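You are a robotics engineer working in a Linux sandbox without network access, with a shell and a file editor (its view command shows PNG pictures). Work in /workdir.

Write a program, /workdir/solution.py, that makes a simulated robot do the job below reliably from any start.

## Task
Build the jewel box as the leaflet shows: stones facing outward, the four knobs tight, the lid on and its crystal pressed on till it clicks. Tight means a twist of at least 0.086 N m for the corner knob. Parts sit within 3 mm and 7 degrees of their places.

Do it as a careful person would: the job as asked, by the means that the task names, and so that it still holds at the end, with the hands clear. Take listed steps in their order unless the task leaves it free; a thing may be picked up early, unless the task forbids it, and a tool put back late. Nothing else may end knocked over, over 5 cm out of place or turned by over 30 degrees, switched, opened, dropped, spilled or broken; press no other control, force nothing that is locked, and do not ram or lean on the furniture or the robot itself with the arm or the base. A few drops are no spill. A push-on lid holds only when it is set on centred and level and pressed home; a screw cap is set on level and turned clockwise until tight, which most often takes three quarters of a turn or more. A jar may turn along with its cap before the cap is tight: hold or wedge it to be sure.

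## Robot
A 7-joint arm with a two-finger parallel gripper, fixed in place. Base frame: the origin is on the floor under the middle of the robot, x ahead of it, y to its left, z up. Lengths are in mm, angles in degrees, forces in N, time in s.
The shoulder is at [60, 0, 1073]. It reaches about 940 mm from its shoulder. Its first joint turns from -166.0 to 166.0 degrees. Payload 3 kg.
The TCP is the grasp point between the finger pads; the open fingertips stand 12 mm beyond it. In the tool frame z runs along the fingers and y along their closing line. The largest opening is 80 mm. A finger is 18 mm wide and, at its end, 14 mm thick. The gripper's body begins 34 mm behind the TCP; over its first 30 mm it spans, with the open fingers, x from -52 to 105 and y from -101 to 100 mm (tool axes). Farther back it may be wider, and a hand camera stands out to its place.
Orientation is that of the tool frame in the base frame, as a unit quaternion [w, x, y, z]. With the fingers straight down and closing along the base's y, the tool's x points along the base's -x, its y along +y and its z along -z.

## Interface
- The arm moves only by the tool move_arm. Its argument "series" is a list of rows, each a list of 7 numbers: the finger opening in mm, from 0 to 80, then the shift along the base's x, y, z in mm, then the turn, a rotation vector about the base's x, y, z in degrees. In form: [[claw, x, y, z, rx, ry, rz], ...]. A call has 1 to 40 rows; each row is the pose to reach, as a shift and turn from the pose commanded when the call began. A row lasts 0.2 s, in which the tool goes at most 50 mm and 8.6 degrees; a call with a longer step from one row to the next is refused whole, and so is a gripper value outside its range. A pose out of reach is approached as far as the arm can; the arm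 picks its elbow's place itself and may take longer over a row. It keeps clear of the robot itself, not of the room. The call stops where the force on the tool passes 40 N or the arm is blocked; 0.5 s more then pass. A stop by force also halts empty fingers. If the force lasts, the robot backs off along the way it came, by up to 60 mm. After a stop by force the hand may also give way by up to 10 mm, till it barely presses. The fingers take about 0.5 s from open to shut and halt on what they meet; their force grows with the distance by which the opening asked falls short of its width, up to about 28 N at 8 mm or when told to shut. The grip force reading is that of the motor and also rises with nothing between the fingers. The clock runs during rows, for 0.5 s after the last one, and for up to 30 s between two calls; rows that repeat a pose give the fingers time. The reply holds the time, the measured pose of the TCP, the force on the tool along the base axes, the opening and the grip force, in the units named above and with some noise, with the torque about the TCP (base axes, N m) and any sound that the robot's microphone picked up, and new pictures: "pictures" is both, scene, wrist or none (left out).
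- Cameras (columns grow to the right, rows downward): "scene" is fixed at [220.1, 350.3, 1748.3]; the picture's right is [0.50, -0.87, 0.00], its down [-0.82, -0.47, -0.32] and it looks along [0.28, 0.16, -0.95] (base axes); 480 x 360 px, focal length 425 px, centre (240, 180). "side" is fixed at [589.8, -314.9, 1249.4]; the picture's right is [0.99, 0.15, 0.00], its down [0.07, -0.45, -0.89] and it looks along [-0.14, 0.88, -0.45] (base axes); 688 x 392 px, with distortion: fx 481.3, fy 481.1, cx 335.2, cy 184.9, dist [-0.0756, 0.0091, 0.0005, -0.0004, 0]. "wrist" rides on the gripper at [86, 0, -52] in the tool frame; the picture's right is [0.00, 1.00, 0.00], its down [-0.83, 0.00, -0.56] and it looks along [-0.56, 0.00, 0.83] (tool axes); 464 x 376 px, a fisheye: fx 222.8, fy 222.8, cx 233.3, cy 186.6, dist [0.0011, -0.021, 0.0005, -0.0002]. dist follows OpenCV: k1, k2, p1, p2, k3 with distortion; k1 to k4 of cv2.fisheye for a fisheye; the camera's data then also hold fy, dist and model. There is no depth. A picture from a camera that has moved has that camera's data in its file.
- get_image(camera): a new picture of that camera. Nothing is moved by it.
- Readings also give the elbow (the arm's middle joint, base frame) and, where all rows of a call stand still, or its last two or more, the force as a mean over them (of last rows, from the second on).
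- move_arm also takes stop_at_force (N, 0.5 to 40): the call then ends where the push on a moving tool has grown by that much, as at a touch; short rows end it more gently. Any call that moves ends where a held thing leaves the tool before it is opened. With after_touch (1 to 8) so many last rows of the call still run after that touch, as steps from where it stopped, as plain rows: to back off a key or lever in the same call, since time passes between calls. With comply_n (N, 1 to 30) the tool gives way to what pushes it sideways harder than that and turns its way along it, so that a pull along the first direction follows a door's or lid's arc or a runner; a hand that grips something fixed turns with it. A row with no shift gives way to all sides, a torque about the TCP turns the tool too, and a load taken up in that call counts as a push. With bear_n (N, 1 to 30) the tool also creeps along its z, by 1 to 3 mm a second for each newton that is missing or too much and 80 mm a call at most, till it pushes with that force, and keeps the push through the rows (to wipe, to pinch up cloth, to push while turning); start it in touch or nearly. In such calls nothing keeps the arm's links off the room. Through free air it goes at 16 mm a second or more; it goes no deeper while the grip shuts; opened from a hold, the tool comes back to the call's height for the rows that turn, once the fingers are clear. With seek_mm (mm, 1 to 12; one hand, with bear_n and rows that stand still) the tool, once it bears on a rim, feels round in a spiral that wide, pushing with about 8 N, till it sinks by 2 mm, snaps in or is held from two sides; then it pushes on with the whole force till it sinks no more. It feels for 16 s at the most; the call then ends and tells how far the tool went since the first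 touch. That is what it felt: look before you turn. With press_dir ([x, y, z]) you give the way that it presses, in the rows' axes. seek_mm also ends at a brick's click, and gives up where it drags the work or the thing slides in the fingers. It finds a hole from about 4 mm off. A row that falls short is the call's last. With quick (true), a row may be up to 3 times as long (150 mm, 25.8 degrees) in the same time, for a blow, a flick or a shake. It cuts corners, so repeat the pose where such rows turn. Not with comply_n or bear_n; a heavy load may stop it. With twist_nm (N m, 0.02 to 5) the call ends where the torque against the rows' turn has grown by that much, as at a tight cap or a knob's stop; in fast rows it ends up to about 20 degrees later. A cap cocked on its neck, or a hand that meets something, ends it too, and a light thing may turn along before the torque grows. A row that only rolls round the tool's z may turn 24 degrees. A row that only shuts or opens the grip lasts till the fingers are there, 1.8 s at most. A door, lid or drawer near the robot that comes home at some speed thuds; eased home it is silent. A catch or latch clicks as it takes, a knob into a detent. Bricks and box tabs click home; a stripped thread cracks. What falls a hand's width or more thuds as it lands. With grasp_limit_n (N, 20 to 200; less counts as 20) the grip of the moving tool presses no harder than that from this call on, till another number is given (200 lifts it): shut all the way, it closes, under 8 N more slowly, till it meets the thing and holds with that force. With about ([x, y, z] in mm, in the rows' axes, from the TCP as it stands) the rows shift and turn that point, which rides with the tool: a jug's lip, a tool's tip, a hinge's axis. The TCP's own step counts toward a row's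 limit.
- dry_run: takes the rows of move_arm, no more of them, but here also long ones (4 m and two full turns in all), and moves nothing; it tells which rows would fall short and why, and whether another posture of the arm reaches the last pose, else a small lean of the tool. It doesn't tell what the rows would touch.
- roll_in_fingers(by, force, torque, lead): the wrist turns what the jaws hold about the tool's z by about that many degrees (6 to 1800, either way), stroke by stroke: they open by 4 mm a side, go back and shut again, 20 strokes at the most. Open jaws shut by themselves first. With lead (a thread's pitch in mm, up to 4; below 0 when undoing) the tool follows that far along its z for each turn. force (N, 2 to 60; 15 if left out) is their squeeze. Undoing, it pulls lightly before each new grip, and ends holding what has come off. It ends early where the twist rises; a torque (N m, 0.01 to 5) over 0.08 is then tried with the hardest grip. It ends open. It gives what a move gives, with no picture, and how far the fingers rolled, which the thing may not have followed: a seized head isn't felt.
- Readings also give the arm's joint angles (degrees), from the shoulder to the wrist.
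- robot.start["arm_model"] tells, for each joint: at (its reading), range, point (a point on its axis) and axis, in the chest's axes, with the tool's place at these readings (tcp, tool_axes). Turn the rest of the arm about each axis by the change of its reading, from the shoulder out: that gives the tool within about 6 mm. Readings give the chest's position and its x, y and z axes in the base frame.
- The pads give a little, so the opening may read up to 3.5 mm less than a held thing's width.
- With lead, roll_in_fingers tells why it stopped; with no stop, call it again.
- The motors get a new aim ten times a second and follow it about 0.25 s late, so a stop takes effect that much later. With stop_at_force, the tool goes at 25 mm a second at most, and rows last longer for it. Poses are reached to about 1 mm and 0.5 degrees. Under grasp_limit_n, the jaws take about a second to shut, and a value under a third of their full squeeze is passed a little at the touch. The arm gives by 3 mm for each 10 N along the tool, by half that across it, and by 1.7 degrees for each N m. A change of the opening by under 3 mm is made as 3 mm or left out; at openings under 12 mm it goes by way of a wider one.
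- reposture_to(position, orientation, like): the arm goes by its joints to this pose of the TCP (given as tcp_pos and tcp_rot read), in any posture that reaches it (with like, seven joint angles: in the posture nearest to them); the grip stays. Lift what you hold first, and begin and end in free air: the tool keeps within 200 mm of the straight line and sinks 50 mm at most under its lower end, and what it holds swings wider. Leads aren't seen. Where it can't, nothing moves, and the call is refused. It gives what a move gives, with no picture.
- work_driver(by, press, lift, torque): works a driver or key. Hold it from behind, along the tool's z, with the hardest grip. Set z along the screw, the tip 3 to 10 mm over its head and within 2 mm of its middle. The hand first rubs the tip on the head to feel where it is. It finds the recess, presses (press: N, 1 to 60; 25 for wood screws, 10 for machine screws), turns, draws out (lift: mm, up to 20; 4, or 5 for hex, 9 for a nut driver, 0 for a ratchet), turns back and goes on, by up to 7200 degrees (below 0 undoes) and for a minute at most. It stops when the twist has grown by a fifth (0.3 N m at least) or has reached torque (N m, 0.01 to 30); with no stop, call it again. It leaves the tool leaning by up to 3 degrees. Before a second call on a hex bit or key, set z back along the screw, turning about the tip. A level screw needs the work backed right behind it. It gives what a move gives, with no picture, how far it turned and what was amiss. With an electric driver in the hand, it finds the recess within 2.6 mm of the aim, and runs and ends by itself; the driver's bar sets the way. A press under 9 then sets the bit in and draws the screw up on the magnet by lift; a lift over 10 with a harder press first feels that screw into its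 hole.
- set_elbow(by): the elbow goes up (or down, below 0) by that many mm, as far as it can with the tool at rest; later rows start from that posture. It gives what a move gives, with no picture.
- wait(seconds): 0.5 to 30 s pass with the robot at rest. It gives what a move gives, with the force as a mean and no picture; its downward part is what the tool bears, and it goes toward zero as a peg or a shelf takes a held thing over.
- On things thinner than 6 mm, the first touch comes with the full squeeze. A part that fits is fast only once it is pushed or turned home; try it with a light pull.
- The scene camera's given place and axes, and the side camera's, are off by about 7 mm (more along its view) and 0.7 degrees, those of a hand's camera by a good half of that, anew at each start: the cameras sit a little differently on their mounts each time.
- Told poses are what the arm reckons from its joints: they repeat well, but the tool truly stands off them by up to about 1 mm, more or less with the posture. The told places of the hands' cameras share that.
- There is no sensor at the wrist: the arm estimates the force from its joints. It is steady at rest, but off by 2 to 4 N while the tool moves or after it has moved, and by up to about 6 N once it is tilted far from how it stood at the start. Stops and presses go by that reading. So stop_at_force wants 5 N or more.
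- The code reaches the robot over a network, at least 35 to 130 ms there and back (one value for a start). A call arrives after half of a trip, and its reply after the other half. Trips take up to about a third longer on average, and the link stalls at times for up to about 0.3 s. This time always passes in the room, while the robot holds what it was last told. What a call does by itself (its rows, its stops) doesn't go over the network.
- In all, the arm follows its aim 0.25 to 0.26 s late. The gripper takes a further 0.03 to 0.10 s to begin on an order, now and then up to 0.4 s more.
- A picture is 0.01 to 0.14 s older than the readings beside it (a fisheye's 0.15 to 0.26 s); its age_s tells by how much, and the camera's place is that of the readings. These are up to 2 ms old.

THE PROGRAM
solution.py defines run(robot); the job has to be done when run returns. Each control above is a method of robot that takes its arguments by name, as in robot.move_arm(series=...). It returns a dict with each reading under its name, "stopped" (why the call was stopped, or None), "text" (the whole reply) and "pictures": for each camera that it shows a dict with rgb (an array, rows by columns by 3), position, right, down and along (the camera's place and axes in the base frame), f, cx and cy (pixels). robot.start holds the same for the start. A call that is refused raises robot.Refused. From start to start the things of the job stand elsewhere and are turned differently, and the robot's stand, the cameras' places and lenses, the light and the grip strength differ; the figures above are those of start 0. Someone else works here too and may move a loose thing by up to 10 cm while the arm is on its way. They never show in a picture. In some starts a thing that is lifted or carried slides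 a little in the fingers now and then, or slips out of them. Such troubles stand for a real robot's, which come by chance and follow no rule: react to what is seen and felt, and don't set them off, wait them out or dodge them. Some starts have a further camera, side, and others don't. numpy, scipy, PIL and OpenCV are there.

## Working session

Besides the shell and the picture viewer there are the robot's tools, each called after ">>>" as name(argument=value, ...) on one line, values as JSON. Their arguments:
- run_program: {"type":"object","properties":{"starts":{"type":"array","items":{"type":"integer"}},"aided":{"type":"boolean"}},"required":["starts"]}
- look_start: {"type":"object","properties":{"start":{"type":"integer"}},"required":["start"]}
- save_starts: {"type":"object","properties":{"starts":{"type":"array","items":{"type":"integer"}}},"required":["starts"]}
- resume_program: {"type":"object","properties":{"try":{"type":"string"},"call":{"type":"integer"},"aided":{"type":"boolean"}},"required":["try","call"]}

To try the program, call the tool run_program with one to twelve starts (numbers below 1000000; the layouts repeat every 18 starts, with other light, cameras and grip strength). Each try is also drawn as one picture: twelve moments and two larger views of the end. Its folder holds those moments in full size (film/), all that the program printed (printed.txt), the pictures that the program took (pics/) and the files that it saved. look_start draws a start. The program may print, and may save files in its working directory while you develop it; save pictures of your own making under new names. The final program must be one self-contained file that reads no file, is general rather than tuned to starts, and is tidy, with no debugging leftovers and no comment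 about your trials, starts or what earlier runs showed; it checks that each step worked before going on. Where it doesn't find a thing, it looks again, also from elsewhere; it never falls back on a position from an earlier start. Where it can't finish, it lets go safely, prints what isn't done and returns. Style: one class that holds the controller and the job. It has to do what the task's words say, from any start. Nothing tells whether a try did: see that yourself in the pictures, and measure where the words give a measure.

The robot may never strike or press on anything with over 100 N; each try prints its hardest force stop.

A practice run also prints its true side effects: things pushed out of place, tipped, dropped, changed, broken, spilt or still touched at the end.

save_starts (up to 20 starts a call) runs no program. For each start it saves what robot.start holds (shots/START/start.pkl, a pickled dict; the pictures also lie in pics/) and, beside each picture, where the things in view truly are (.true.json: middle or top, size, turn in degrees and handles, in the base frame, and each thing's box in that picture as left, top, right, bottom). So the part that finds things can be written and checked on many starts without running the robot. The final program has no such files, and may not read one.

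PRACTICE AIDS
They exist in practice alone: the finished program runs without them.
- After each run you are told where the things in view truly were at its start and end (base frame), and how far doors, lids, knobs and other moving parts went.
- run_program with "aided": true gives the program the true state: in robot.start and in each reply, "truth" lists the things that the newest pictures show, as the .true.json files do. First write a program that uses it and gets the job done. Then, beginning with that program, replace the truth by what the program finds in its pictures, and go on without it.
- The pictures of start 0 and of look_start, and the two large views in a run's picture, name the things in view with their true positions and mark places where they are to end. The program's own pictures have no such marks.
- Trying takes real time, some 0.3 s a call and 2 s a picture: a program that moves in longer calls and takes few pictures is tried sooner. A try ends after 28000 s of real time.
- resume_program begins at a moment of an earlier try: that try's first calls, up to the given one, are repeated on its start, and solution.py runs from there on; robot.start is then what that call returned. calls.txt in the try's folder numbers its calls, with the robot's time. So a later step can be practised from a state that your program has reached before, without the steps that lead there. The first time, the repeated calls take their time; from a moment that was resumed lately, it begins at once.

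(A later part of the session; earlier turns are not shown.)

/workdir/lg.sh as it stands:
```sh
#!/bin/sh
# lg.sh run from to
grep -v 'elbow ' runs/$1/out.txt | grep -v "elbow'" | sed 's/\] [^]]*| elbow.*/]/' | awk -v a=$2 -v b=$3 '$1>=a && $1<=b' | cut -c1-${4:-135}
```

>>> run_program(starts=[2,4,6,7,9,10,11,12,14,15], aided=true)

```text
start 2: the program ran to its end; ended at 1497 s after 489 calls; force stops 0; side effects: none; picture: runs/018_start2/film.png
truly, at the start (base frame, mm): marble base middle [321.0, 473.0, 791.0], turned -44.0 degrees; corner post middle [468.0, 114.0, 776.0], turned -144.0 degrees; corner post middle [440.0, 316.0, 776.0], turned -111.0 degrees; corner post middle [473.0, 405.0, 776.0], turned -141.0 degrees; corner post middle [460.0, 165.0, 776.0], turned 49.0 degrees; long panel middle [84.0, 465.0, 776.0], turned -44.0 degrees; short panel middle [50.0, 624.0, 776.0], turned -44.0 degrees; long panel middle [147.0, 530.0, 776.0], turned -44.0 degrees; short panel middle [112.0, 688.0, 776.0], turned -44.0 degrees; long divider middle [209.0, 595.0, 770.0], turned -44.0 degrees; short divider middle [-13.0, 559.0, 770.0], turned -44.0 degrees; jewel box lid middle [212.0, 324.0, 762.0], turned 46.0 degrees; top frame middle [528.0, 272.0, 763.0], turned -44.0 degrees; corner knob middle [255.0, 208.0, 749.0], turned -42.0 degrees; corner knob middle [472.0, 462.0, 749.0], turned 150.0 degrees; corner knob middle [319.0, 151.0, 749.0], turned -40.0 degrees
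truly, at the end (base frame, mm): marble base middle [322.0, 472.0, 791.0], turned -45.0 degrees; corner post middle [332.0, 404.0, 793.0], turned 45.0 degrees; corner post middle [311.0, 540.0, 793.0], turned -134.0 degrees; corner post middle [391.0, 462.0, 793.0], turned 135.0 degrees; corner post middle [253.0, 482.0, 793.0], turned -45.0 degrees; long panel middle [350.0, 501.0, 793.0], turned 135.0 degrees; short panel middle [282.0, 511.0, 793.0], turned -135.0 degrees; long panel middle [293.0, 443.0, 793.0], turned -45.0 degrees; short panel middle [361.0, 433.0, 793.0], turned 45.0 degrees; long divider middle [322.0, 472.0, 787.0], turned -45.0 degrees; short divider middle [322.0, 472.0, 787.0], turned -135.0 degrees; jewel box lid middle [322.0, 472.0, 836.0], turned 135.0 degrees; top frame middle [322.0, 471.0, 824.0], turned -45.0 degrees; corner knob middle [332.0, 403.0, 841.0], turned -17.0 degrees; corner knob middle [311.0, 541.0, 841.0], turned 95.0 degrees; corner knob middle [253.0, 483.0, 841.0], turned -55.0 degrees
Setback: dropped on purpose.
Setback: dropped on purpose.
Setback: the short divider does not go into its place.
The jewel box is built.
time 1496.7 1866

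start 4: the program ran to its end; ended at 1306 s after 424 calls; force stops 0; side effects: none; picture: runs/018_start4/film.png
truly, at the start (base frame, mm): marble base middle [289.0, 462.0, 791.0], turned 43.0 degrees; corner post middle [387.0, 131.0, 776.0], turned -71.0 degrees; corner post middle [224.0, 324.0, 776.0], turned 74.0 degrees; corner post middle [98.0, 525.0, 776.0], turned -171.0 degrees; corner post middle [436.0, 423.0, 776.0], turned -9.0 degrees; long panel middle [48.0, 515.0, 776.0], turned -48.0 degrees; short panel middle [25.0, 675.0, 776.0], turned -48.0 degrees; long panel middle [115.0, 575.0, 776.0], turned -48.0 degrees; short panel middle [92.0, 735.0, 776.0], turned -48.0 degrees; long divider middle [182.0, 635.0, 770.0], turned -48.0 degrees; short divider middle [-42.0, 615.0, 770.0], turned -48.0 degrees; jewel box lid middle [173.0, 405.0, 762.0], turned -48.0 degrees; top frame middle [477.0, 291.0, 763.0], turned -48.0 degrees; corner knob middle [316.0, 575.0, 758.0], turned 147.0 degrees; corner knob middle [300.0, 200.0, 758.0], turned 82.0 degrees; corner knob middle [508.0, 389.0, 750.0], turned 101.0 degrees
truly, at the end (base frame, mm): marble base middle [291.0, 458.0, 791.0], turned 41.0 degrees; corner post middle [360.0, 463.0, 793.0], turned 131.0 degrees; corner post middle [306.0, 525.0, 793.0], turned -139.0 degrees; corner post middle [275.0, 391.0, 793.0], turned 41.0 degrees; corner post middle [221.0, 453.0, 793.0], turned -50.0 degrees; long panel middle [264.0, 489.0, 793.0], turned -140.0 degrees; short panel middle [249.0, 422.0, 793.0], turned -49.0 degrees; long panel middle [317.0, 427.0, 793.0], turned 40.0 degrees; short panel middle [334.0, 494.0, 793.0], turned 130.0 degrees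; long divider middle [291.0, 458.0, 787.0], turned -139.0 degrees; short divider middle [291.0, 458.0, 787.0], turned -49.0 degrees; jewel box lid middle [291.0, 459.0, 836.0], turned 41.0 degrees; top frame middle [291.0, 459.0, 824.0], turned -139.0 degrees; corner knob middle [221.0, 452.0, 841.0], turned -103.0 degrees; corner knob middle [306.0, 525.0, 837.0], turned 24.0 degrees; corner knob middle [360.0, 463.0, 841.0], turned 29.0 degrees
Setback: dropped on purpose.
Setback: dropped on purpose.
The jewel box is built.
time 1305.9 1782

start 6: the program ran to its end; ended at 1182 s after 377 calls; force stops 0; side effects: none; picture: runs/018_start6/film.png
truly, at the start (base frame, mm): marble base middle [394.0, 573.0, 791.0], turned -51.0 degrees; corner post middle [230.0, 550.0, 776.0], turned -173.0 degrees; corner post middle [516.0, 484.0, 776.0], turned -171.0 degrees; corner post middle [413.0, 260.0, 776.0], turned -80.0 degrees; corner post middle [300.0, 523.0, 776.0], turned 7.0 degrees; long panel middle [158.0, 553.0, 776.0], turned -46.0 degrees; short panel middle [129.0, 712.0, 776.0], turned -46.0 degrees; long panel middle [223.0, 615.0, 776.0], turned -46.0 degrees; short panel middle [194.0, 775.0, 776.0], turned -46.0 degrees; long divider middle [288.0, 677.0, 770.0], turned -46.0 degrees; short divider middle [64.0, 650.0, 770.0], turned -46.0 degrees; jewel box lid middle [297.0, 354.0, 762.0], turned -106.0 degrees; top frame middle [594.0, 343.0, 763.0], turned -46.0 degrees; corner knob middle [177.0, 452.0, 750.0], turned 29.0 degrees; corner knob middle [508.0, 304.0, 758.0], turned -10.0 degrees; corner knob middle [333.0, 671.0, 758.0], turned -102.0 degrees
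truly, at the end (base frame, mm): marble base middle [395.0, 573.0, 791.0], turned -51.0 degrees; corner post middle [328.0, 590.0, 793.0], turned -51.0 degrees; corner post middle [392.0, 642.0, 793.0], turned -141.0 degrees; corner post middle [398.0, 503.0, 793.0], turned 38.0 degrees; corner post middle [462.0, 554.0, 793.0], turned 129.0 degrees; long panel middle [428.0, 598.0, 793.0], turned 129.0 degrees; short panel middle [360.0, 617.0, 793.0], turned -141.0 degrees; long panel middle [363.0, 547.0, 793.0], turned -51.0 degrees; short panel middle [430.0, 528.0, 793.0], turned 39.0 degrees; long divider middle [395.0, 573.0, 787.0], turned -51.0 degrees; short divider middle [396.0, 573.0, 787.0], turned -141.0 degrees; jewel box lid middle [396.0, 574.0, 836.0], turned -51.0 degrees; top frame middle [395.0, 573.0, 824.0], turned -51.0 degrees; corner knob middle [328.0, 591.0, 841.0], turned -33.0 degrees; corner knob middle [398.0, 503.0, 841.0], turned -167.0 degrees; corner knob middle [462.0, 555.0, 837.0], turned -68.0 degrees
Setback: the post slipped out of the fingers.
Setback: dropped on purpose.
Setback: dropped on purpose.
The jewel box is built.
time 1182.4 1604

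start 7: the program ran to its end; ended at 1464 s after 462 calls; force stops 0; side effects: none; picture: runs/018_start7/film.png
truly, at the start (base frame, mm): marble base middle [378.0, 626.0, 791.0], turned -45.0 degrees; corner post middle [516.0, 560.0, 776.0], turned -153.0 degrees; corner post middle [603.0, 261.0, 768.0], turned -87.0 degrees; corner post middle [191.0, 644.0, 776.0], turned 125.0 degrees; corner post middle [667.0, 505.0, 750.0], turned 85.0 degrees; long panel middle [141.0, 622.0, 776.0], turned -45.0 degrees; short panel middle [109.0, 781.0, 776.0], turned -45.0 degrees; long panel middle [205.0, 686.0, 776.0], turned -45.0 degrees; short panel middle [173.0, 845.0, 776.0], turned -45.0 degrees; long divider middle [269.0, 750.0, 770.0], turned -45.0 degrees; short divider middle [46.0, 718.0, 770.0], turned -45.0 degrees; jewel box lid middle [99.0, 585.0, 760.0], turned -46.0 degrees; top frame middle [582.0, 422.0, 763.0], turned -45.0 degrees; corner knob middle [507.0, 278.0, 758.0], turned 86.0 degrees; corner knob middle [431.0, 235.0, 750.0], turned -20.0 degrees; corner knob middle [285.0, 674.0, 758.0], turned -156.0 degrees
truly, at the end (base frame, mm): marble base middle [381.0, 624.0, 791.0], turned -47.0 degrees; corner post middle [449.0, 612.0, 793.0], turned 133.0 degrees; corner post middle [389.0, 556.0, 793.0], turned 43.0 degrees; corner post middle [372.0, 693.0, 793.0], turned -137.0 degrees; corner post middle [313.0, 637.0, 793.0], turned -47.0 degrees; long panel middle [411.0, 652.0, 793.0], turned 133.0 degrees; short panel middle [419.0, 584.0, 793.0], turned 43.0 degrees; long panel middle [351.0, 597.0, 793.0], turned -47.0 degrees; short panel middle [342.0, 666.0, 793.0], turned -137.0 degrees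; long divider middle [381.0, 625.0, 787.0], turned -47.0 degrees; short divider middle [381.0, 625.0, 787.0], turned -137.0 degrees; jewel box lid middle [381.0, 625.0, 836.0], turned -47.0 degrees; top frame middle [380.0, 624.0, 824.0], turned -47.0 degrees; corner knob middle [313.0, 637.0, 841.0], turned -20.0 degrees; corner knob middle [389.0, 555.0, 841.0], turned 7.0 degrees; corner knob middle [449.0, 611.0, 837.0], turned 74.0 degrees
Setback: dropped on purpose.
Setback: there is no way to take the short panel.
Setback: dropped on purpose.
The jewel box is built.
time 1463.8 1841

start 9: the program ran to its end; ended at 1648 s after 523 calls; force stops 0; side effects: none; picture: runs/018_start9/film.png
truly, at the start (base frame, mm): marble base middle [511.0, 449.0, 791.0], turned 70.0 degrees; corner post middle [476.0, 287.0, 776.0], turned -150.0 degrees; corner post middle [654.0, 68.0, 750.0], turned 43.0 degrees; corner post middle [302.0, 580.0, 776.0], turned -3.0 degrees; corner post middle [516.0, 211.0, 776.0], turned -167.0 degrees; long panel middle [247.0, 460.0, 776.0], turned -45.0 degrees; short panel middle [216.0, 620.0, 776.0], turned -45.0 degrees; long panel middle [311.0, 524.0, 776.0], turned -45.0 degrees; short panel middle [280.0, 683.0, 776.0], turned -45.0 degrees; long divider middle [375.0, 587.0, 770.0], turned -45.0 degrees; short divider middle [152.0, 556.0, 770.0], turned -45.0 degrees; jewel box lid middle [349.0, 347.0, 762.0], turned -108.0 degrees; top frame middle [686.0, 258.0, 763.0], turned -45.0 degrees; corner knob middle [385.0, 223.0, 749.0], turned -71.0 degrees; corner knob middle [653.0, 167.0, 758.0], turned -35.0 degrees; corner knob middle [544.0, 133.0, 758.0], turned -55.0 degrees
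truly, at the end (base frame, mm): marble base middle [512.0, 449.0, 791.0], turned 70.0 degrees; corner post middle [493.0, 515.0, 793.0], turned -109.0 degrees; corner post middle [570.0, 487.0, 793.0], turned 160.0 degrees; corner post middle [531.0, 382.0, 793.0], turned 70.0 degrees; corner post middle [455.0, 410.0, 793.0], turned -20.0 degrees; long panel middle [474.0, 463.0, 793.0], turned -110.0 degrees; short panel middle [493.0, 396.0, 793.0], turned -20.0 degrees; long panel middle [551.0, 435.0, 793.0], turned 70.0 degrees; short panel middle [532.0, 501.0, 793.0], turned 160.0 degrees; long divider middle [512.0, 449.0, 787.0], turned -110.0 degrees; short divider middle [512.0, 449.0, 787.0], turned -20.0 degrees; jewel box lid middle [512.0, 449.0, 836.0], turned -110.0 degrees; top frame middle [512.0, 449.0, 824.0], turned -110.0 degrees; corner knob middle [570.0, 488.0, 841.0], turned -59.0 degrees; corner knob middle [454.0, 410.0, 841.0], turned -114.0 degrees; corner knob middle [531.0, 382.0, 841.0], turned -180.0 degrees
Setback: dropped on purpose.
Setback: dropped on purpose.
Setback: the short divider is no longer where it was seen.
Setback: the base does not stay in its place.
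Setback: the base does not stay in its place.
Setback: there is no way to take the crystal.
Setback: there is no way to take the crystal.
Setback: there is no way to take the crystal.
Setback: there is no way to take the crystal.
Setback: there is no way to take the crystal.
Setback: there is no way to take the crystal.
Not done: crystal.
time 1648.1 2046

start 10: the program ran to its end; ended at 1322 s after 419 calls; force stops 0; side effects: none; picture: runs/018_start10/film.png
truly, at the start (base frame, mm): marble base middle [468.0, 483.0, 791.0], turned -129.0 degrees; corner post middle [327.0, 510.0, 776.0], turned 155.0 degrees; corner post middle [515.0, 307.0, 776.0], turned 16.0 degrees; corner post middle [485.0, 263.0, 776.0], turned 73.0 degrees; corner post middle [596.0, 105.0, 768.0], turned 110.0 degrees; long panel middle [207.0, 520.0, 776.0], turned -46.0 degrees; short panel middle [179.0, 680.0, 776.0], turned -46.0 degrees; long panel middle [272.0, 582.0, 776.0], turned -46.0 degrees; short panel middle [244.0, 742.0, 776.0], turned -46.0 degrees; long divider middle [337.0, 644.0, 770.0], turned -46.0 degrees; short divider middle [114.0, 618.0, 770.0], turned -46.0 degrees; jewel box lid middle [291.0, 418.0, 762.0], turned -47.0 degrees; top frame middle [642.0, 309.0, 763.0], turned -46.0 degrees; corner knob middle [430.0, 201.0, 750.0], turned -58.0 degrees; corner knob middle [487.0, 146.0, 751.0], turned -92.0 degrees; corner knob middle [589.0, 437.0, 758.0], turned -49.0 degrees
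truly, at the end (base frame, mm): marble base middle [468.0, 484.0, 791.0], turned -128.0 degrees; corner post middle [471.0, 554.0, 793.0], turned -128.0 degrees; corner post middle [401.0, 466.0, 793.0], turned -40.0 degrees; corner post middle [466.0, 415.0, 793.0], turned 52.0 degrees; corner post middle [535.0, 503.0, 793.0], turned 142.0 degrees; long panel middle [437.0, 510.0, 793.0], turned -128.0 degrees; short panel middle [434.0, 439.0, 793.0], turned -38.0 degrees; long panel middle [501.0, 459.0, 793.0], turned 52.0 degrees; short panel middle [503.0, 528.0, 793.0], turned 142.0 degrees; long divider middle [469.0, 485.0, 787.0], turned -128.0 degrees; short divider middle [468.0, 485.0, 787.0], turned -38.0 degrees; jewel box lid middle [469.0, 485.0, 836.0], turned 52.0 degrees; top frame middle [468.0, 485.0, 824.0], turned -128.0 degrees; corner knob middle [470.0, 554.0, 837.0], turned -20.0 degrees; corner knob middle [535.0, 503.0, 841.0], turned 84.0 degrees; corner knob middle [465.0, 415.0, 841.0], turned 122.0 degrees
Setback: the post slipped out of the fingers.
Setback: dropped on purpose.
Setback: dropped on purpose.
Setback: the knob does not sit as it should.
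Setback: the lid is no longer where it was seen.
The jewel box is built.
time 1321.7 1767

start 11: the program ran to its end; ended at 406 s after 130 calls; force stops 0; side effects: none; picture: runs/018_start11/film.png
truly, at the start (base frame, mm): marble base middle [368.0, 435.0, 791.0], turned -43.0 degrees; corner post middle [511.0, 100.0, 776.0], turned -63.0 degrees; corner post middle [477.0, 184.0, 776.0], turned 105.0 degrees; corner post middle [313.0, 581.0, 776.0], turned 163.0 degrees; corner post middle [434.0, 89.0, 776.0], turned 144.0 degrees; long panel middle [132.0, 424.0, 776.0], turned -43.0 degrees; short panel middle [95.0, 582.0, 776.0], turned -43.0 degrees; long panel middle [193.0, 490.0, 776.0], turned -43.0 degrees; short panel middle [156.0, 647.0, 776.0], turned -43.0 degrees; long divider middle [255.0, 555.0, 770.0], turned -43.0 degrees; short divider middle [33.0, 516.0, 770.0], turned -43.0 degrees; jewel box lid middle [174.0, 313.0, 761.0], turned 50.0 degrees; top frame middle [579.0, 239.0, 763.0], turned -43.0 degrees; corner knob middle [367.0, 239.0, 758.0], turned -88.0 degrees; corner knob middle [240.0, 283.0, 758.0], turned -4.0 degrees; corner knob middle [567.0, 122.0, 758.0], turned -89.0 degrees
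truly, at the end (base frame, mm): marble base middle [368.0, 435.0, 791.0], turned -43.0 degrees; corner post middle [539.0, 103.0, 758.0], turned -96.0 degrees; corner post middle [356.0, 504.0, 793.0], turned -134.0 degrees; corner post middle [437.0, 427.0, 793.0], turned 136.0 degrees; corner post middle [299.0, 444.0, 793.0], turned -44.0 degrees; long panel middle [132.0, 424.0, 776.0], turned -43.0 degrees; short panel middle [95.0, 582.0, 776.0], turned -43.0 degrees; long panel middle [193.0, 490.0, 776.0], turned -43.0 degrees; short panel middle [156.0, 647.0, 776.0], turned -43.0 degrees; long divider middle [255.0, 555.0, 770.0], turned -43.0 degrees; short divider middle [33.0, 516.0, 770.0], turned -43.0 degrees; jewel box lid middle [174.0, 313.0, 761.0], turned 50.0 degrees; top frame middle [579.0, 239.0, 763.0], turned -43.0 degrees; corner knob middle [367.0, 239.0, 758.0], turned -88.0 degrees; corner knob middle [240.0, 283.0, 758.0], turned -4.0 degrees; corner knob middle [533.0, 107.0, 778.0], turned 1.0 degrees
Setback: the fingers did not close properly on the post.
Setback: the fingers met something on the way to the knob.
Setback: there is no way to take the post.
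Setback: there is no way to take the post.
Setback: there is no way to take the post.
Setback: there is no way to take the post.
Setback: there is no way to take the post.
Setback: there is no way to take the post.
Not done: post, long panel, long panel, short panel, short panel, long divider, short divider, frame, knob, knob, knob, knob, lid, crystal.
time 405.6 441

start 12: the program ran to its end; ended at 1281 s after 402 calls; force stops 0; side effects: none; picture: runs/018_start12/film.png
truly, at the start (base frame, mm): marble base middle [535.0, 509.0, 791.0], turned -125.0 degrees; corner post middle [476.0, 224.0, 776.0], turned -171.0 degrees; corner post middle [472.0, 351.0, 776.0], turned -56.0 degrees; corner post middle [486.0, 615.0, 776.0], turned 1.0 degrees; corner post middle [349.0, 334.0, 768.0], turned 127.0 degrees; long panel middle [283.0, 481.0, 776.0], turned -45.0 degrees; short panel middle [251.0, 640.0, 776.0], turned -45.0 degrees; long panel middle [346.0, 544.0, 776.0], turned -45.0 degrees; short panel middle [315.0, 704.0, 776.0], turned -45.0 degrees; long divider middle [410.0, 608.0, 770.0], turned -45.0 degrees; short divider middle [187.0, 576.0, 770.0], turned -45.0 degrees; jewel box lid middle [401.0, 407.0, 762.0], turned -9.0 degrees; top frame middle [723.0, 281.0, 763.0], turned -45.0 degrees; corner knob middle [624.0, 101.0, 758.0], turned -9.0 degrees; corner knob middle [426.0, 531.0, 758.0], turned -121.0 degrees; corner knob middle [583.0, 258.0, 758.0], turned -81.0 degrees
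truly, at the end (base frame, mm): marble base middle [535.0, 511.0, 791.0], turned -126.0 degrees; corner post middle [602.0, 532.0, 793.0], turned 144.0 degrees; corner post middle [470.0, 490.0, 793.0], turned -36.0 degrees; corner post middle [536.0, 580.0, 793.0], turned -126.0 degrees; corner post middle [536.0, 441.0, 793.0], turned 54.0 degrees; long panel middle [503.0, 535.0, 793.0], turned -126.0 degrees; short panel middle [503.0, 466.0, 793.0], turned -36.0 degrees; long panel middle [569.0, 487.0, 793.0], turned 54.0 degrees; short panel middle [569.0, 556.0, 793.0], turned 144.0 degrees; long divider middle [536.0, 512.0, 787.0], turned -126.0 degrees; short divider middle [536.0, 511.0, 787.0], turned -36.0 degrees; jewel box lid middle [536.0, 511.0, 836.0], turned 54.0 degrees; top frame middle [535.0, 510.0, 824.0], turned -126.0 degrees; corner knob middle [602.0, 532.0, 841.0], turned 73.0 degrees; corner knob middle [536.0, 441.0, 841.0], turned -137.0 degrees; corner knob middle [469.0, 490.0, 841.0], turned 48.0 degrees
Setback: dropped on purpose.
Setback: the short panel slipped out of the fingers.
Setback: dropped on purpose.
Setback: the long divider slipped out of the fingers.
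The jewel box is built.
time 1281.3 1773

start 14: the program ran to its end; ended at 1304 s after 412 calls; force stops 0; side effects: none; picture: runs/018_start14/film.png
truly, at the start (base frame, mm): marble base middle [340.0, 572.0, 791.0], turned 140.0 degrees; corner post middle [293.0, 458.0, 776.0], turned 26.0 degrees; corner post middle [257.0, 258.0, 750.0], turned 151.0 degrees; corner post middle [443.0, 384.0, 776.0], turned -32.0 degrees; corner post middle [463.0, 481.0, 776.0], turned -139.0 degrees; long panel middle [97.0, 548.0, 776.0], turned -45.0 degrees; short panel middle [66.0, 707.0, 776.0], turned -45.0 degrees; long panel middle [161.0, 611.0, 776.0], turned -45.0 degrees; short panel middle [130.0, 771.0, 776.0], turned -45.0 degrees; long divider middle [225.0, 675.0, 770.0], turned -45.0 degrees; short divider middle [2.0, 644.0, 770.0], turned -45.0 degrees; jewel box lid middle [227.0, 400.0, 762.0], turned -80.0 degrees; top frame middle [537.0, 346.0, 763.0], turned -45.0 degrees; corner knob middle [370.0, 366.0, 758.0], turned 62.0 degrees; corner knob middle [140.0, 549.0, 758.0], turned 48.0 degrees; corner knob middle [457.0, 207.0, 758.0], turned 45.0 degrees
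truly, at the end (base frame, mm): marble base middle [341.0, 572.0, 791.0], turned 140.0 degrees; corner post middle [410.0, 568.0, 793.0], turned 140.0 degrees; corner post middle [358.0, 505.0, 793.0], turned 50.0 degrees; corner post middle [273.0, 577.0, 793.0], turned -40.0 degrees; corner post middle [325.0, 640.0, 793.0], turned -129.0 degrees; long panel middle [368.0, 604.0, 793.0], turned 140.0 degrees; short panel middle [299.0, 609.0, 793.0], turned -130.0 degrees; long panel middle [316.0, 541.0, 793.0], turned -40.0 degrees; short panel middle [385.0, 536.0, 793.0], turned 50.0 degrees; long divider middle [342.0, 572.0, 787.0], turned -40.0 degrees; short divider middle [342.0, 572.0, 787.0], turned -130.0 degrees; jewel box lid middle [343.0, 573.0, 836.0], turned 140.0 degrees; top frame middle [342.0, 573.0, 824.0], turned -40.0 degrees; corner knob middle [411.0, 568.0, 837.0], turned 62.0 degrees; corner knob middle [358.0, 505.0, 841.0], turned 164.0 degrees; corner knob middle [272.0, 577.0, 841.0], turned -145.0 degrees
Setback: dropped on purpose.
Setback: dropped on purpose.
Setback: the crystal does not go into its place.
The jewel box is built.
time 1304.0 1837

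start 15: the program ran to its end; ended at 1236 s after 392 calls; force stops 0; side effects: none; picture: runs/018_start15/film.png
truly, at the start (base frame, mm): marble base middle [454.0, 575.0, 791.0], turned -132.0 degrees; corner post middle [597.0, 526.0, 768.0], turned 86.0 degrees; corner post middle [499.0, 247.0, 776.0], turned 153.0 degrees; corner post middle [340.0, 744.0, 776.0], turned -170.0 degrees; corner post middle [458.0, 271.0, 776.0], turned 120.0 degrees; long panel middle [187.0, 566.0, 776.0], turned -46.0 degrees; short panel middle [157.0, 726.0, 776.0], turned -46.0 degrees; long panel middle [252.0, 629.0, 776.0], turned -46.0 degrees; short panel middle [221.0, 789.0, 776.0], turned -46.0 degrees; long divider middle [316.0, 692.0, 770.0], turned -46.0 degrees; short divider middle [93.0, 663.0, 770.0], turned -46.0 degrees; jewel box lid middle [318.0, 411.0, 762.0], turned -134.0 degrees; top frame middle [625.0, 361.0, 763.0], turned -46.0 degrees; corner knob middle [480.0, 342.0, 758.0], turned 42.0 degrees; corner knob middle [511.0, 451.0, 758.0], turned -172.0 degrees; corner knob middle [682.0, 429.0, 750.0], turned -68.0 degrees
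truly, at the end (base frame, mm): marble base middle [454.0, 575.0, 791.0], turned -132.0 degrees; corner post middle [597.0, 526.0, 768.0], turned 86.0 degrees; corner post middle [499.0, 247.0, 776.0], turned 153.0 degrees; corner post middle [340.0, 744.0, 776.0], turned -170.0 degrees; corner post middle [458.0, 271.0, 776.0], turned 120.0 degrees; long panel middle [187.0, 566.0, 776.0], turned -46.0 degrees; short panel middle [157.0, 726.0, 776.0], turned -46.0 degrees; long panel middle [252.0, 629.0, 776.0], turned -46.0 degrees; short panel middle [221.0, 789.0, 776.0], turned -46.0 degrees; long divider middle [316.0, 692.0, 770.0], turned -46.0 degrees; short divider middle [93.0, 663.0, 770.0], turned -46.0 degrees; jewel box lid middle [318.0, 411.0, 762.0], turned -134.0 degrees; top frame middle [625.0, 361.0, 763.0], turned -46.0 degrees; corner knob middle [480.0, 342.0, 758.0], turned 42.0 degrees; corner knob middle [511.0, 451.0, 758.0], turned -172.0 degrees; corner knob middle [682.0, 429.0, 750.0], turned -68.0 degrees
Setback: the base is not to be found.
Setback: the base is not to be found.
Setback: the base is not to be found.
Setback: the base is not to be found.
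Setback: the base is not to be found.
Setback: the base is not to be found.
Not done: post, post, post, post, long panel, long panel, short panel, short panel, long divider, short divider, frame, knob, knob, knob, knob, lid, crystal.
time 1236.3 974
```

```bash
cd /workdir; sh lg.sh 018_start15 0 2000 | head -20; echo; sh lg.sh 018_start11 0 2000 170 | tail -48
```

```text
   0 drops {4: (37.08793006658044, 0.0), 9: (36.010263451723816, 0.0)} 
  48 seen base True 0.65 moved 3 [ 6.6 -2.9 -6.3] yaw -0.6 tilt 0/0 
  91 seen base True 0.66 moved 4 [ 7.8 -1.1 -6.3] yaw -0.2 tilt 0/0 
 140 seen base True 0.65 moved 4 [ 6.3 -3.1 -6.3] yaw -0.6 tilt 0/0 
 182 seen base True 0.66 moved 3 [ 7.1 -2.2 -6.3] yaw -0.7 tilt 0/0 
 205 SETBACK the base is not to be found [332.2 448.1 962.1] [  48.5    1.3   10.7  137.6   -6.5   31.9 -154.9] 1.9, -154.9]
 251 seen base True 0.65 moved 3 [ 6.4 -2.9 -6.6] yaw -0.9 tilt 0/0 
 297 seen base True 0.66 moved 3 [ 5.9 -3.  -6.6] yaw -1.3 tilt 0/0 
 345 seen base True 0.65 moved 4 [ 6.7 -3.  -6.6] yaw -0.4 tilt 0/0 
 389 seen base True 0.67 moved 4 [ 7.6 -0.7 -6.6] yaw -0.4 tilt 0/0 
 412 SETBACK the base is not to be found [332.7 448.8 961.8] [  51.3    1.4    7.8  137.5   -6.8   31.9 -154.7] 1.9, -154.7]
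 458 seen base True 0.66 moved 3 [ 6.6 -2.4 -6.6] yaw -0.5 tilt 0/0 
 505 seen base True 0.66 moved 4 [ 7.9 -0.9 -6.6] yaw -0.2 tilt 0/0 
 554 seen base True 0.66 moved 3 [ 6.8 -2.3 -6.6] yaw -1.1 tilt 0/0 
 598 seen base True 0.65 moved 3 [ 5.9 -3.2 -6.6] yaw -1.0 tilt 0/0 
 622 SETBACK the base is not to be found [332.2 448.2 961.2] [  51.7    1.3    7.4  137.7   -7.    31.6 -154.3] 1.6, -154.3]
 667 seen base True 0.65 moved 4 [ 6.5 -2.9 -6.4] yaw -0.6 tilt 0/0 
 709 seen base True 0.66 moved 4 [ 8.3 -1.1 -6.4] yaw -0.2 tilt 0/0 
 757 seen base True 0.66 moved 3 [ 6.2 -2.5 -6.4] yaw -1.0 tilt 0/0 
 801 seen base True 0.66 moved 4 [ 7.4 -1.3 -6.4] yaw -0.6 tilt 0/0 

 199 verify 0.82 [-0.3 -0.3  1.6 -0.1  0.6  1.3] 
 199 == post:2 t 261 
 210 seen post True 0.51 moved 27 at [613.5 204.5 759.6] tilt 90 
 210 regrasp inf 90.48 None 0 
 221 seen knob True 0.74 moved 6 [0.7 1.3 0.3] yaw 88.6 tilt 0/0 
 221 regrasp 0.63 0.00 [0. 0.] 0 
 228 pre 0.60 1.00 [-1.  -0.3 -0.1] 
 230 SETBACK the fingers met something on the way to the knob [569.7 123.1 780.5] [ 23.4  27.9  -8.4 131.   10.5  21.6 -10.5] [[1.0, 0.0, 0.0], [0.0, 1.0, 0.0], [0.0, 0.0
 232 == post:2 t 293 
 246 seen post True 0.73 moved 2 [ 0.2  1.1 -0.4] yaw -0.9 tilt 0/0 
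 246 plan 0.92 
 254 pre 0.79 1.00 [ 0.8  0.1 -0.9] 
 258 shut 19.90 20 0.10 
 266 grip 0.00 0.92 0.92  TRUE [ 0.   0.6 -0.2] yaw -0.2 tilt 0/0
 266 base 0.91 0.76 0.61 [ 0.2 -1.1  0.1] 
 273 lower 0.42 [ 0.2 -0.7  0.1] [ 1.2 -0.3  1.8]  TRUE [-0.3  0.7 -0.4] yaw 0.3 tilt 0/0
 285 base 0.85 0.71 0.53 [ 0.2  0.5 -0.1] 
 285 verify 0.74 [-0.4  0.9  1.1  0.1  0.  -0.9] 
 285 == post:3 t 350 
 298 seen post True 0.57 moved 3 at [614.3 202.6 757.6] tilt 90 
 298 regrasp inf 90.00 None 0 
 309 seen knob True 0.60 moved 1 [0.8 0.9 0. ] yaw 89.3 tilt 0/0 
 309 regrasp 0.66 0.00 [0. 0.] 0 
 315 pre 0.49 1.00 [-0.5  0.2 -0.4] 
 318 shut 17.90 18.60 0.37 
 340 seen post True 0.58 moved 0 at [614.4 202.7 757.6] tilt 90 
 340 regrasp inf 90.00 None 0 
 340 SETBACK there is no way to take the post [614.7 201.9 827.7] [ 41.1  30.6 -20.9 117.7  18.4  35.   52.8] , 35.0, 52.8]
 343 == post:3 t 398 
 353 seen post True 0.58 moved 0 at [614.4 202.4 757.6] tilt 90 
 353 regrasp inf 90.00 None 0 
 353 SETBACK there is no way to take the post [614.2 203.  827.5] [  -4.7   31.4   24.6  117.6  -22.3   35.4 -160.1]  35.4, -160.1]
 356 == post:3 t 406 
 365 seen post True 0.60 moved 1 at [615.  202.2 757.6] tilt 90 
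 365 regrasp inf 90.00 None 0 
 365 SETBACK there is no way to take the post [614.2 201.8 827.7] [ 40.2  30.4 -20.  117.7  17.7  34.9  53.1] , 34.9, 53.1]
 368 == post:3 t 414 
 378 seen post True 0.60 moved 0 at [615.1 201.9 757.6] tilt 90 
 378 regrasp inf 90.00 None 0 
 378 SETBACK there is no way to take the post [615.6 202.5 827.8] [  -4.    31.3   23.8  117.4  -21.5   35.4 -160.9]  35.4, -160.9]
 381 == post:3 t 423 
 390 seen post True 0.61 moved 1 at [615.9 201.5 757.6] tilt 90 
 390 regrasp inf 90.00 None 0 
 390 SETBACK there is no way to take the post [615.3 201.3 827.2] [ 41.1  30.7 -20.9 117.8  18.7  34.6  52.7] , 34.6, 52.7]
 393 == post:3 t 432 
 403 seen post True 0.60 moved 0 at [615.9 201.2 757.6] tilt 90 
 403 regrasp inf 90.00 None 0 
 403 SETBACK there is no way to take the post [615.6 202.1 827.9] [  -4.7   31.5   24.4  117.5  -21.7   35.3 -160.4]  35.3, -160.4]
```

```bash
cd /workdir && cat src/c_vision.py; cat dev.py
```

```text
# ---------------------------------------------------------------- pictures

def ramp(value, low, high):
    return np.clip((value - low) / (high - low), 0, 1)


def colour_maps(rgb):
    """How much each pixel of a white-balanced picture looks like each material, from 0 to 1."""
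    hue, sat, val = cv2.split(cv2.cvtColor(cv2.GaussianBlur(rgb, (0, 0), 0.7), cv2.COLOR_RGB2HSV))

    def near(centre, width, fade):
        return ramp(np.abs(wrap(hue - centre)), width + fade, width)

    lit = ramp(val, 0.03, 0.07)
    faded_pink = near(320, 25, 10) * ramp(sat, 0.1, 0.22) * ramp(val, 0.8, 0.95)
    purple = near(268, 30, 15) * ramp(sat, 0.1, 0.27) * lit * (1 - faded_pink)
    return np.dstack([
        near(45, 13, 10) * ramp(sat, 0.36, 0.55) * lit,
        near(183, 22, 14) * ramp(sat, 0.17, 0.36) * lit,
        np.maximum(near(335, 20, 12) * ramp(sat, 0.18, 0.35) * lit, faded_pink),
        cv2.morphologyEx(purple, cv2.MORPH_CLOSE, cv2.getStructuringElement(cv2.MORPH_ELLIPSE, (9, 9))),
        ramp(sat, 0.3, 0.18) * ramp(val, 0.25, 0.45),
        near(130, 45, 25) * ramp(sat, 0.04, 0.09) * ramp(sat, 0.45, 0.3) * ramp(val, 0.6, 0.45)]).astype(np.float32)


def make_view(picture):
    """A picture with its camera: told is the camera's reported pose and eye the corrected one."""
    axes = Rotation.from_matrix(np.column_stack([picture[k] for k in ("right", "down", "along")])).as_matrix()
    raw = np.asarray(picture["rgb"], np.float32) / 255
    view = Record(told=pose(picture["position"], axes), eye=pose(picture["position"], axes), raw=raw, hand=[],
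                  size=raw.shape[1::-1], focal=np.array([picture["f"], picture.get("fy", picture["f"])]),
                  centre=np.array([picture["cx"], picture["cy"]]), model=picture.get("model"), dist=picture.get("dist"))
    view.lit = in_picture(view, np.dstack(np.meshgrid(*map(np.arange, view.size))))
    return view


def develop(view, gains):
    rgb = np.minimum(view.raw * np.float32(gains / np.min(gains)), 1)
    view.rgb, view.maps = cv2.GaussianBlur(rgb, (0, 0), 0.6), colour_maps(rgb)
    return view


def project(view, points):
    local = (points - view.eye[:3, 3]) @ view.eye[:3, :3]
    off = np.maximum(np.hypot(local[..., 0], local[..., 1]), 1e-9)
    if view.model == "fisheye":
        theta = np.minimum(np.arctan2(off, local[..., 2]), 1.6)
        radius = theta * np.polyval([*view.dist[::-1], 1], theta ** 2)
    else:
        radius = off / np.maximum(local[..., 2], 1e-3)
    return local[..., :2] * (radius / off)[..., None] * view.focal + view.centre


def in_picture(view, pixels, border=4):
    inside = (pixels > border).all(-1) & (pixels < np.array(view.size) - 1 - border).all(-1)
    if view.model == "fisheye":
        inside &= np.linalg.norm(pixels - view.centre, axis=-1) < 228 - border
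    return inside


@functools.lru_cache
def sight_lines(size, focal, centre, dist):
    """The direction that each pixel of the fisheye sees, in the camera's axes."""
    off = (np.dstack(np.meshgrid(*map(np.arange, size))) - centre) / focal
    theta = np.linspace(0, 1.6, 400)
    theta = np.interp(np.linalg.norm(off, axis=2), theta * np.polyval([*dist[::-1], 1], theta ** 2), theta)
    return np.dstack([unit(off) * np.sin(theta)[..., None], np.cos(theta)]).astype(np.float32)


def render(view, things):
    """For each pixel, the distance to the nearest of the things and that thing's colour there."""
    rays = sight_lines(view.size, tuple(view.focal), tuple(view.centre), tuple(view.dist))
    depth, colour = np.full(rays.shape[:2], np.inf, np.float32), np.zeros(rays.shape[:2], np.int8)
    for thing in things:
        camera = inverse(thing.pose) @ view.eye
        for body in thing.shape.solids:
            pixels = project(view, apply(thing.pose, body.wire))
            (left, top), (right, bottom) = np.clip([pixels.min(0) - 1, pixels.max(0) + 2], 0, view.size).astype(int)
            window = np.s_[top:bottom, left:right]
            rate = rays[window] @ (body.planes[:, :3] @ camera[:3, :3]).T.astype(np.float32) + 1e-9
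            cross = -(body.planes @ camera[:, 3]).astype(np.float32) / rate
            enter, leave = np.where(rate < 0, cross, 0).max(2), np.where(rate > 0, cross, np.inf).min(2)
            nearer = (enter < leave) & (enter < depth[window])
            depth[window][nearer], colour[window][nearer] = enter[nearer], body.colour
    return depth, colour


def sample(image, pixels):
    flat_pixels = np.clip(pixels, -9, 9999).reshape(-1, 2).astype(np.float32)
    count = len(flat_pixels)
    grid = np.resize(flat_pixels, (count // 1024 + 1, 1024, 2))
    values = cv2.remap(image, grid, None, cv2.INTER_LINEAR, borderMode=cv2.BORDER_REPLICATE)
    return values.reshape(-1, *image.shape[2:])[:count].reshape(*pixels.shape[:-1], *image.shape[2:])


def hidden(view, points, things):
    """Which points are covered by the hand or by one of the things."""
    eye = view.eye[:3, 3]
    covered = np.zeros(len(points), bool)
    sight = points - eye
    length = np.linalg.norm(sight, axis=1)
    for thing in [*things, *view.hand]:
        to_thing = apply(thing.pose, thing.shape.middle) - eye
        nearest = np.clip(sight @ to_thing / length ** 2, 0, 1)[:, None] * sight
        close = np.flatnonzero(~covered & (np.linalg.norm(nearest - to_thing, axis=1) < thing.shape.radius))
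        if len(close):
            back = inverse(thing.pose)
            local, local_eye = apply(back, points[close]), apply(back, eye)
            for body in thing.shape.solids:
                covered[close] |= blocks(body, local, local_eye)
    return covered


def visible_edges(view, thing, others):
    """The shape's edge points that this view should show, with the outward direction in the picture."""
    form, axes = thing.shape, thing.pose[:3, :3]
    at, n1, n2 = apply(thing.pose, form.at), form.n1 @ axes.T, form.n2 @ axes.T
    to_eye = unit(view.eye[:3, 3] - at)
    face1, face2 = (n1 * to_eye).sum(1), (n2 * to_eye).sum(1)
    outline = (face1 > 0) != (face2 > 0)
    crease = (np.minimum(face1, face2) > 0.15) & ((n1 * n2).sum(1) < 0.5)
    keep = np.flatnonzero((outline | crease) & in_picture(view, project(view, at)))
    keep = keep[~hidden(view, at[keep], [thing, *others])]
    at = at[keep]
    pixels = project(view, at)
    slopes = np.stack([project(view, at + 0.1 * e) - pixels for e in (X, Y, Z)], -1) * 10
    tangent = np.einsum("nij,nj->ni", slopes, form.along[keep] @ axes.T)
    normal = unit(tangent[:, ::-1] * [1, -1])
    slope = np.einsum("ni,nij->nj", normal, slopes)
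    sign = np.where((slope * (n1 + n2)[keep]).sum(1) < 0, -1, 1)[:, None]
    return Record(at=at, pixels=pixels, normal=normal * sign, slope=slope * sign, outline=outline[keep],
                  colours=form.colours[keep])


def find_edges(view, edges, reach):
    """For each expected edge point: how many pixels further out the picture shows it, and how clearly."""
    steps = np.arange(-reach - 3, reach + 3.01, 0.5)
    line = edges.pixels[:, None] + edges.normal[:, None] * steps[:, None]
    rgb = sample(view.rgb, line)
    change = np.linalg.norm(rgb[:, 7:-3] - rgb[:, 3:-7], axis=2)
    own = np.zeros(line.shape[:2], np.float32)
    for colour in np.unique(edges.colours):
        rows = edges.colours == colour
        own[rows] = sample(np.ascontiguousarray(view.maps[..., colour]), line[rows])
    inner, outer = own[:, :-10], own[:, 10:]
    contrast = change / (change + 0.3 * np.linalg.norm(rgb[:, 5:-5], axis=2) + 0.03)
    fitting = np.where(edges.outline[:, None], (0.15 + inner) * (1.3 - outer), 0.1 + 0.6 * np.minimum(inner, outer))
    offsets = steps[6:-6]
    peak = (change[:, 1:-1] >= change[:, :-2]) & (change[:, 1:-1] >= change[:, 2:])
    score = (contrast * fitting)[:, 1:-1] * peak
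    best = (score * np.exp(-0.5 * (offsets / reach) ** 2)).argmax(1)
    rows = np.arange(len(best))
    a, b, c = (change[rows, best + k] for k in range(3))
    fine = np.clip(0.25 * (a - c) / np.minimum(a - 2 * b + c, -1e-6), -0.25, 0.25)
    return offsets[best] + fine, np.minimum(score[rows, best] / 0.4, 1)


def edge_equations(view, thing, others, reach):
    """Edge points, the pixels that each moves per mm, the misses in pixels and their weights."""
    edges = visible_edges(view, thing, others)
    if not len(edges.at):
        return edges.at, edges.slope, np.zeros(0), np.zeros(0)
    miss, clarity = find_edges(view, edges, reach)
    return edges.at, edges.slope, miss, clarity / (1 + (miss / (0.35 * reach)) ** 2)


def motion_rows(at, slope, centre):
    return np.hstack([slope, np.radians(np.cross(at - centre, slope))])


def fit(thing, views, others, freedom, reaches=(6, 4, 3, 2, 2, 2), axes=np.eye(3)):
    """Moves the thing's pose onto the edges in the views. Returns the share of its edges that were found.

    freedom is how far the pose may be expected to go along and about the axes.
    """
    first = thing.pose
    both = np.kron(np.eye(2), axes)
    prior = both @ np.diag(1 / np.square(freedom)) @ both.T
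    quality = 0.0
    for reach in reaches:
        normal, right = prior.copy(), -prior @ difference(thing.pose, first)
        found = total = 0
        for view in views:
            at, slope, miss, weight = edge_equations(view, thing, others, reach)
            rows = motion_rows(at, slope, thing.pose[:3, 3])
            normal += rows.T @ (rows * weight[:, None])
            right += rows.T @ (weight * miss)
            found, total = found + weight.sum(), total + len(weight)
        thing.pose = nudged(thing.pose, np.linalg.solve(normal, right))
        quality = found / max(total, 15 * len(views))
    return quality


def fit_mount(mount, things, views, others=(), reaches=(8, 6, 4, 3, 2, 2, 2, 2)):
    """Fits the camera's true place on its told one, together with things that stand level in all views."""
    size = 6 + 6 * len(things)
    prior = np.diag(1 / np.square([4, 4, 6, 0.6, 0.6, 0.6] + [30, 30, 30, 0.02, 0.02, 30] * len(things)))
    for reach in reaches:
        normal, right = prior.copy(), np.zeros(size)
        right[:6] = -prior[:6, :6] @ difference(mount, np.eye(4))
        for view in views:
            view.eye = view.told @ mount
            for k, thing in enumerate(things):
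                rest = [t for t in (*things, *others) if t is not thing]
                at, slope, miss, weight = edge_equations(view, thing, rest, reach)
                rows = np.zeros((len(at), size))
                rows[:, :6] = -motion_rows(at, slope, view.eye[:3, 3]) @ np.kron(np.eye(2), view.told[:3, :3])
                rows[:, 6 + 6 * k:12 + 6 * k] = motion_rows(at, slope, thing.pose[:3, 3])
                normal += rows.T @ (rows * weight[:, None])
                right += rows.T @ (weight * miss)
        step = np.linalg.solve(normal, right)
        mount = nudged(mount, step[:6])
        for k, thing in enumerate(things):
            thing.pose = nudged(thing.pose, step[6 + 6 * k:12 + 6 * k])
    for view in views:
        view.eye = view.told @ mount
    return mount
import glob,pickle,sys,os
for f in sorted(glob.glob('/workdir/src/*.py')): exec(compile(open(f).read(),f,'exec'))
np.set_printoptions(precision=2,suppress=True,linewidth=150)
def draw(view,things,sc=3,crop=None,res=True,label=''):
    im=cv2.resize((np.clip(view.rgb,0,1)*255).astype(np.uint8)[:,:,::-1],None,fx=sc,fy=sc,interpolation=cv2.INTER_CUBIC)
    for t in things:
        e=visible_edges(view,t,[o for o in things if o is not t])
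        for p,o in zip(e.pixels,e.outline):
            cv2.circle(im,tuple(int(round(c*16)) for c in (p+.5)*sc-.5),12,(0,255,0) if o else (255,255,0),-1,cv2.LINE_AA,4)
    if crop is not None:
        c,r=crop; c=project(view,np.array(c,float)) if len(c)==3 else np.array(c)
        im=cv2.getRectSubPix(im,(int(2*r*sc),int(2*r*sc)),tuple(map(float,np.clip(c,0,np.array(view.size)-1)*sc)))
    cv2.putText(im,label,(3,12),0,.45,(0,255,255),1)
    return im
def grid(ims,cols,out='/workdir/v/a.png'):
    h=max(i.shape[0] for i in ims); w=max(i.shape[1] for i in ims)
    ims=[cv2.copyMakeBorder(i,0,h-i.shape[0],0,w-i.shape[1],0) for i in ims]
    while len(ims)%cols: ims.append(np.zeros_like(ims[0]))
    cv2.imwrite(out,np.vstack([np.hstack(ims[i:i+cols]) for i in range(0,len(ims),cols)]))
def ortho(view,T,xr,yr,z,sc):
    xs=np.arange(xr[0],xr[1],1/sc); ys=np.arange(yr[1],yr[0],-1/sc)
    P=np.stack([*np.meshgrid(xs,ys),np.full((len(ys),len(xs)),z)],-1)
    return (np.clip(sample(view.rgb,project(view,apply(T,P))),0,1)*255).astype(np.uint8)[:,:,::-1].copy()
def show(T): return np.r_[T[:3,3],bearing(T[:3,0]),angle_between(T[:3,2],Z)]
def tune(builder,params,T,views,others=(),free=(9,9,.01,.01,.01,9),steps=(1,.5,.25,.12),reach=3):
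    params=dict(params); th=Record(shape=builder(**params),pose=T)
    def score(p):
        t=Record(shape=builder(**p),pose=th.pose); w=np.concatenate([edge_equations(v,t,others,reach)[3] for v in views]); return w.mean()
    for st in steps:
        fit(th,views,others,free,(4,3,2,2)); best=score(params)
        for k in params:
            for sg in (1,-1):
                for _ in range(8):
                    p=dict(params); p[k]+=sg*st; s=score(p)
                    if s>best: best,params=s,p
                    else: break
        th.shape=builder(**params)
    print({k:round(v,2) for k,v in params.items()},round(best,3),show(th.pose)); return th

import json,time
def truth0(i):
    T={}
    for f in glob.glob(f'/workdir/shots/{i}/pics/*.true.json'):
        for t in json.load(open(f))['things']: T[(t['name'],tuple(t['centre']))]=t
    return list(T.values())
def true_mat(i):
    f=[t for t in truth0(i) if t['name']=='top frame'][0]
    return flat(*f['centre'][:2],748,f['yaw'])@shift(-289,-69.5,0)
def wrist_view(l,m=np.eye(4),gains=np.ones(3)):
    v=develop(make_view(l['pic']),gains); v.eye=v.told@m
    v.tool=pose(l['p'],Rotation.from_quat(np.roll(l['q'],-1)).as_matrix())
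    v.hand=[Record(shape=hand_shape(l['opening']),pose=v.eye@inverse(m)@inverse(v.told)@v.tool)]
    return v

KIND={'marble base':'base','corner post':'post','top frame':'frame','jewel box lid':'lid','corner knob':'knob'}
def versus(t,truth):
    c=[u for u in truth if KIND.get(u['name'],u['name'])==t.kind]
    if not c: return None
    u=min(c,key=lambda u:np.linalg.norm(middle(t)-u['centre']))
    if np.linalg.norm(middle(t)-u['centre'])>40: return None
    return np.r_[middle(t)-u['centre'],wrap(bearing(t.pose[:3,0])-u['yaw'],{'post':90,'knob':.001}.get(t.kind,180)),tilt(t),u['tilt']]
def falsecol(v):
    pal=np.float32([(0,200,255),(255,255,0),(160,100,255),(255,0,120),(120,120,120),(0,50,0),(0,0,0)])
    return np.clip(v.maps[...,:7]@pal[:v.maps.shape[2]],0,255).astype(np.uint8)
def rgb8(v,g=1): return (np.clip(v.rgb*g,0,1)*255).astype(np.uint8)[:,:,::-1].copy()
def logged(run,name=None):
    L=pickle.load(open(glob.glob(f'/workdir/runs/{run}*/log.pkl')[0],'rb'))
    return [l for l in L if name is None or l['name']==name]
def lview(l):
    v=develop(make_view(l['pic']),l['gains']); v.eye=v.told@l['mount']
    v.tool=pose(l['p'],Rotation.from_quat(np.roll(l['q'],-1)).as_matrix())
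    v.hand=[Record(shape=hand_shape(round(l['opening'])),pose=v.tool)]
    return v
def lthings(l): return [make_thing(k,T) for k,T,h in l['things']]
```

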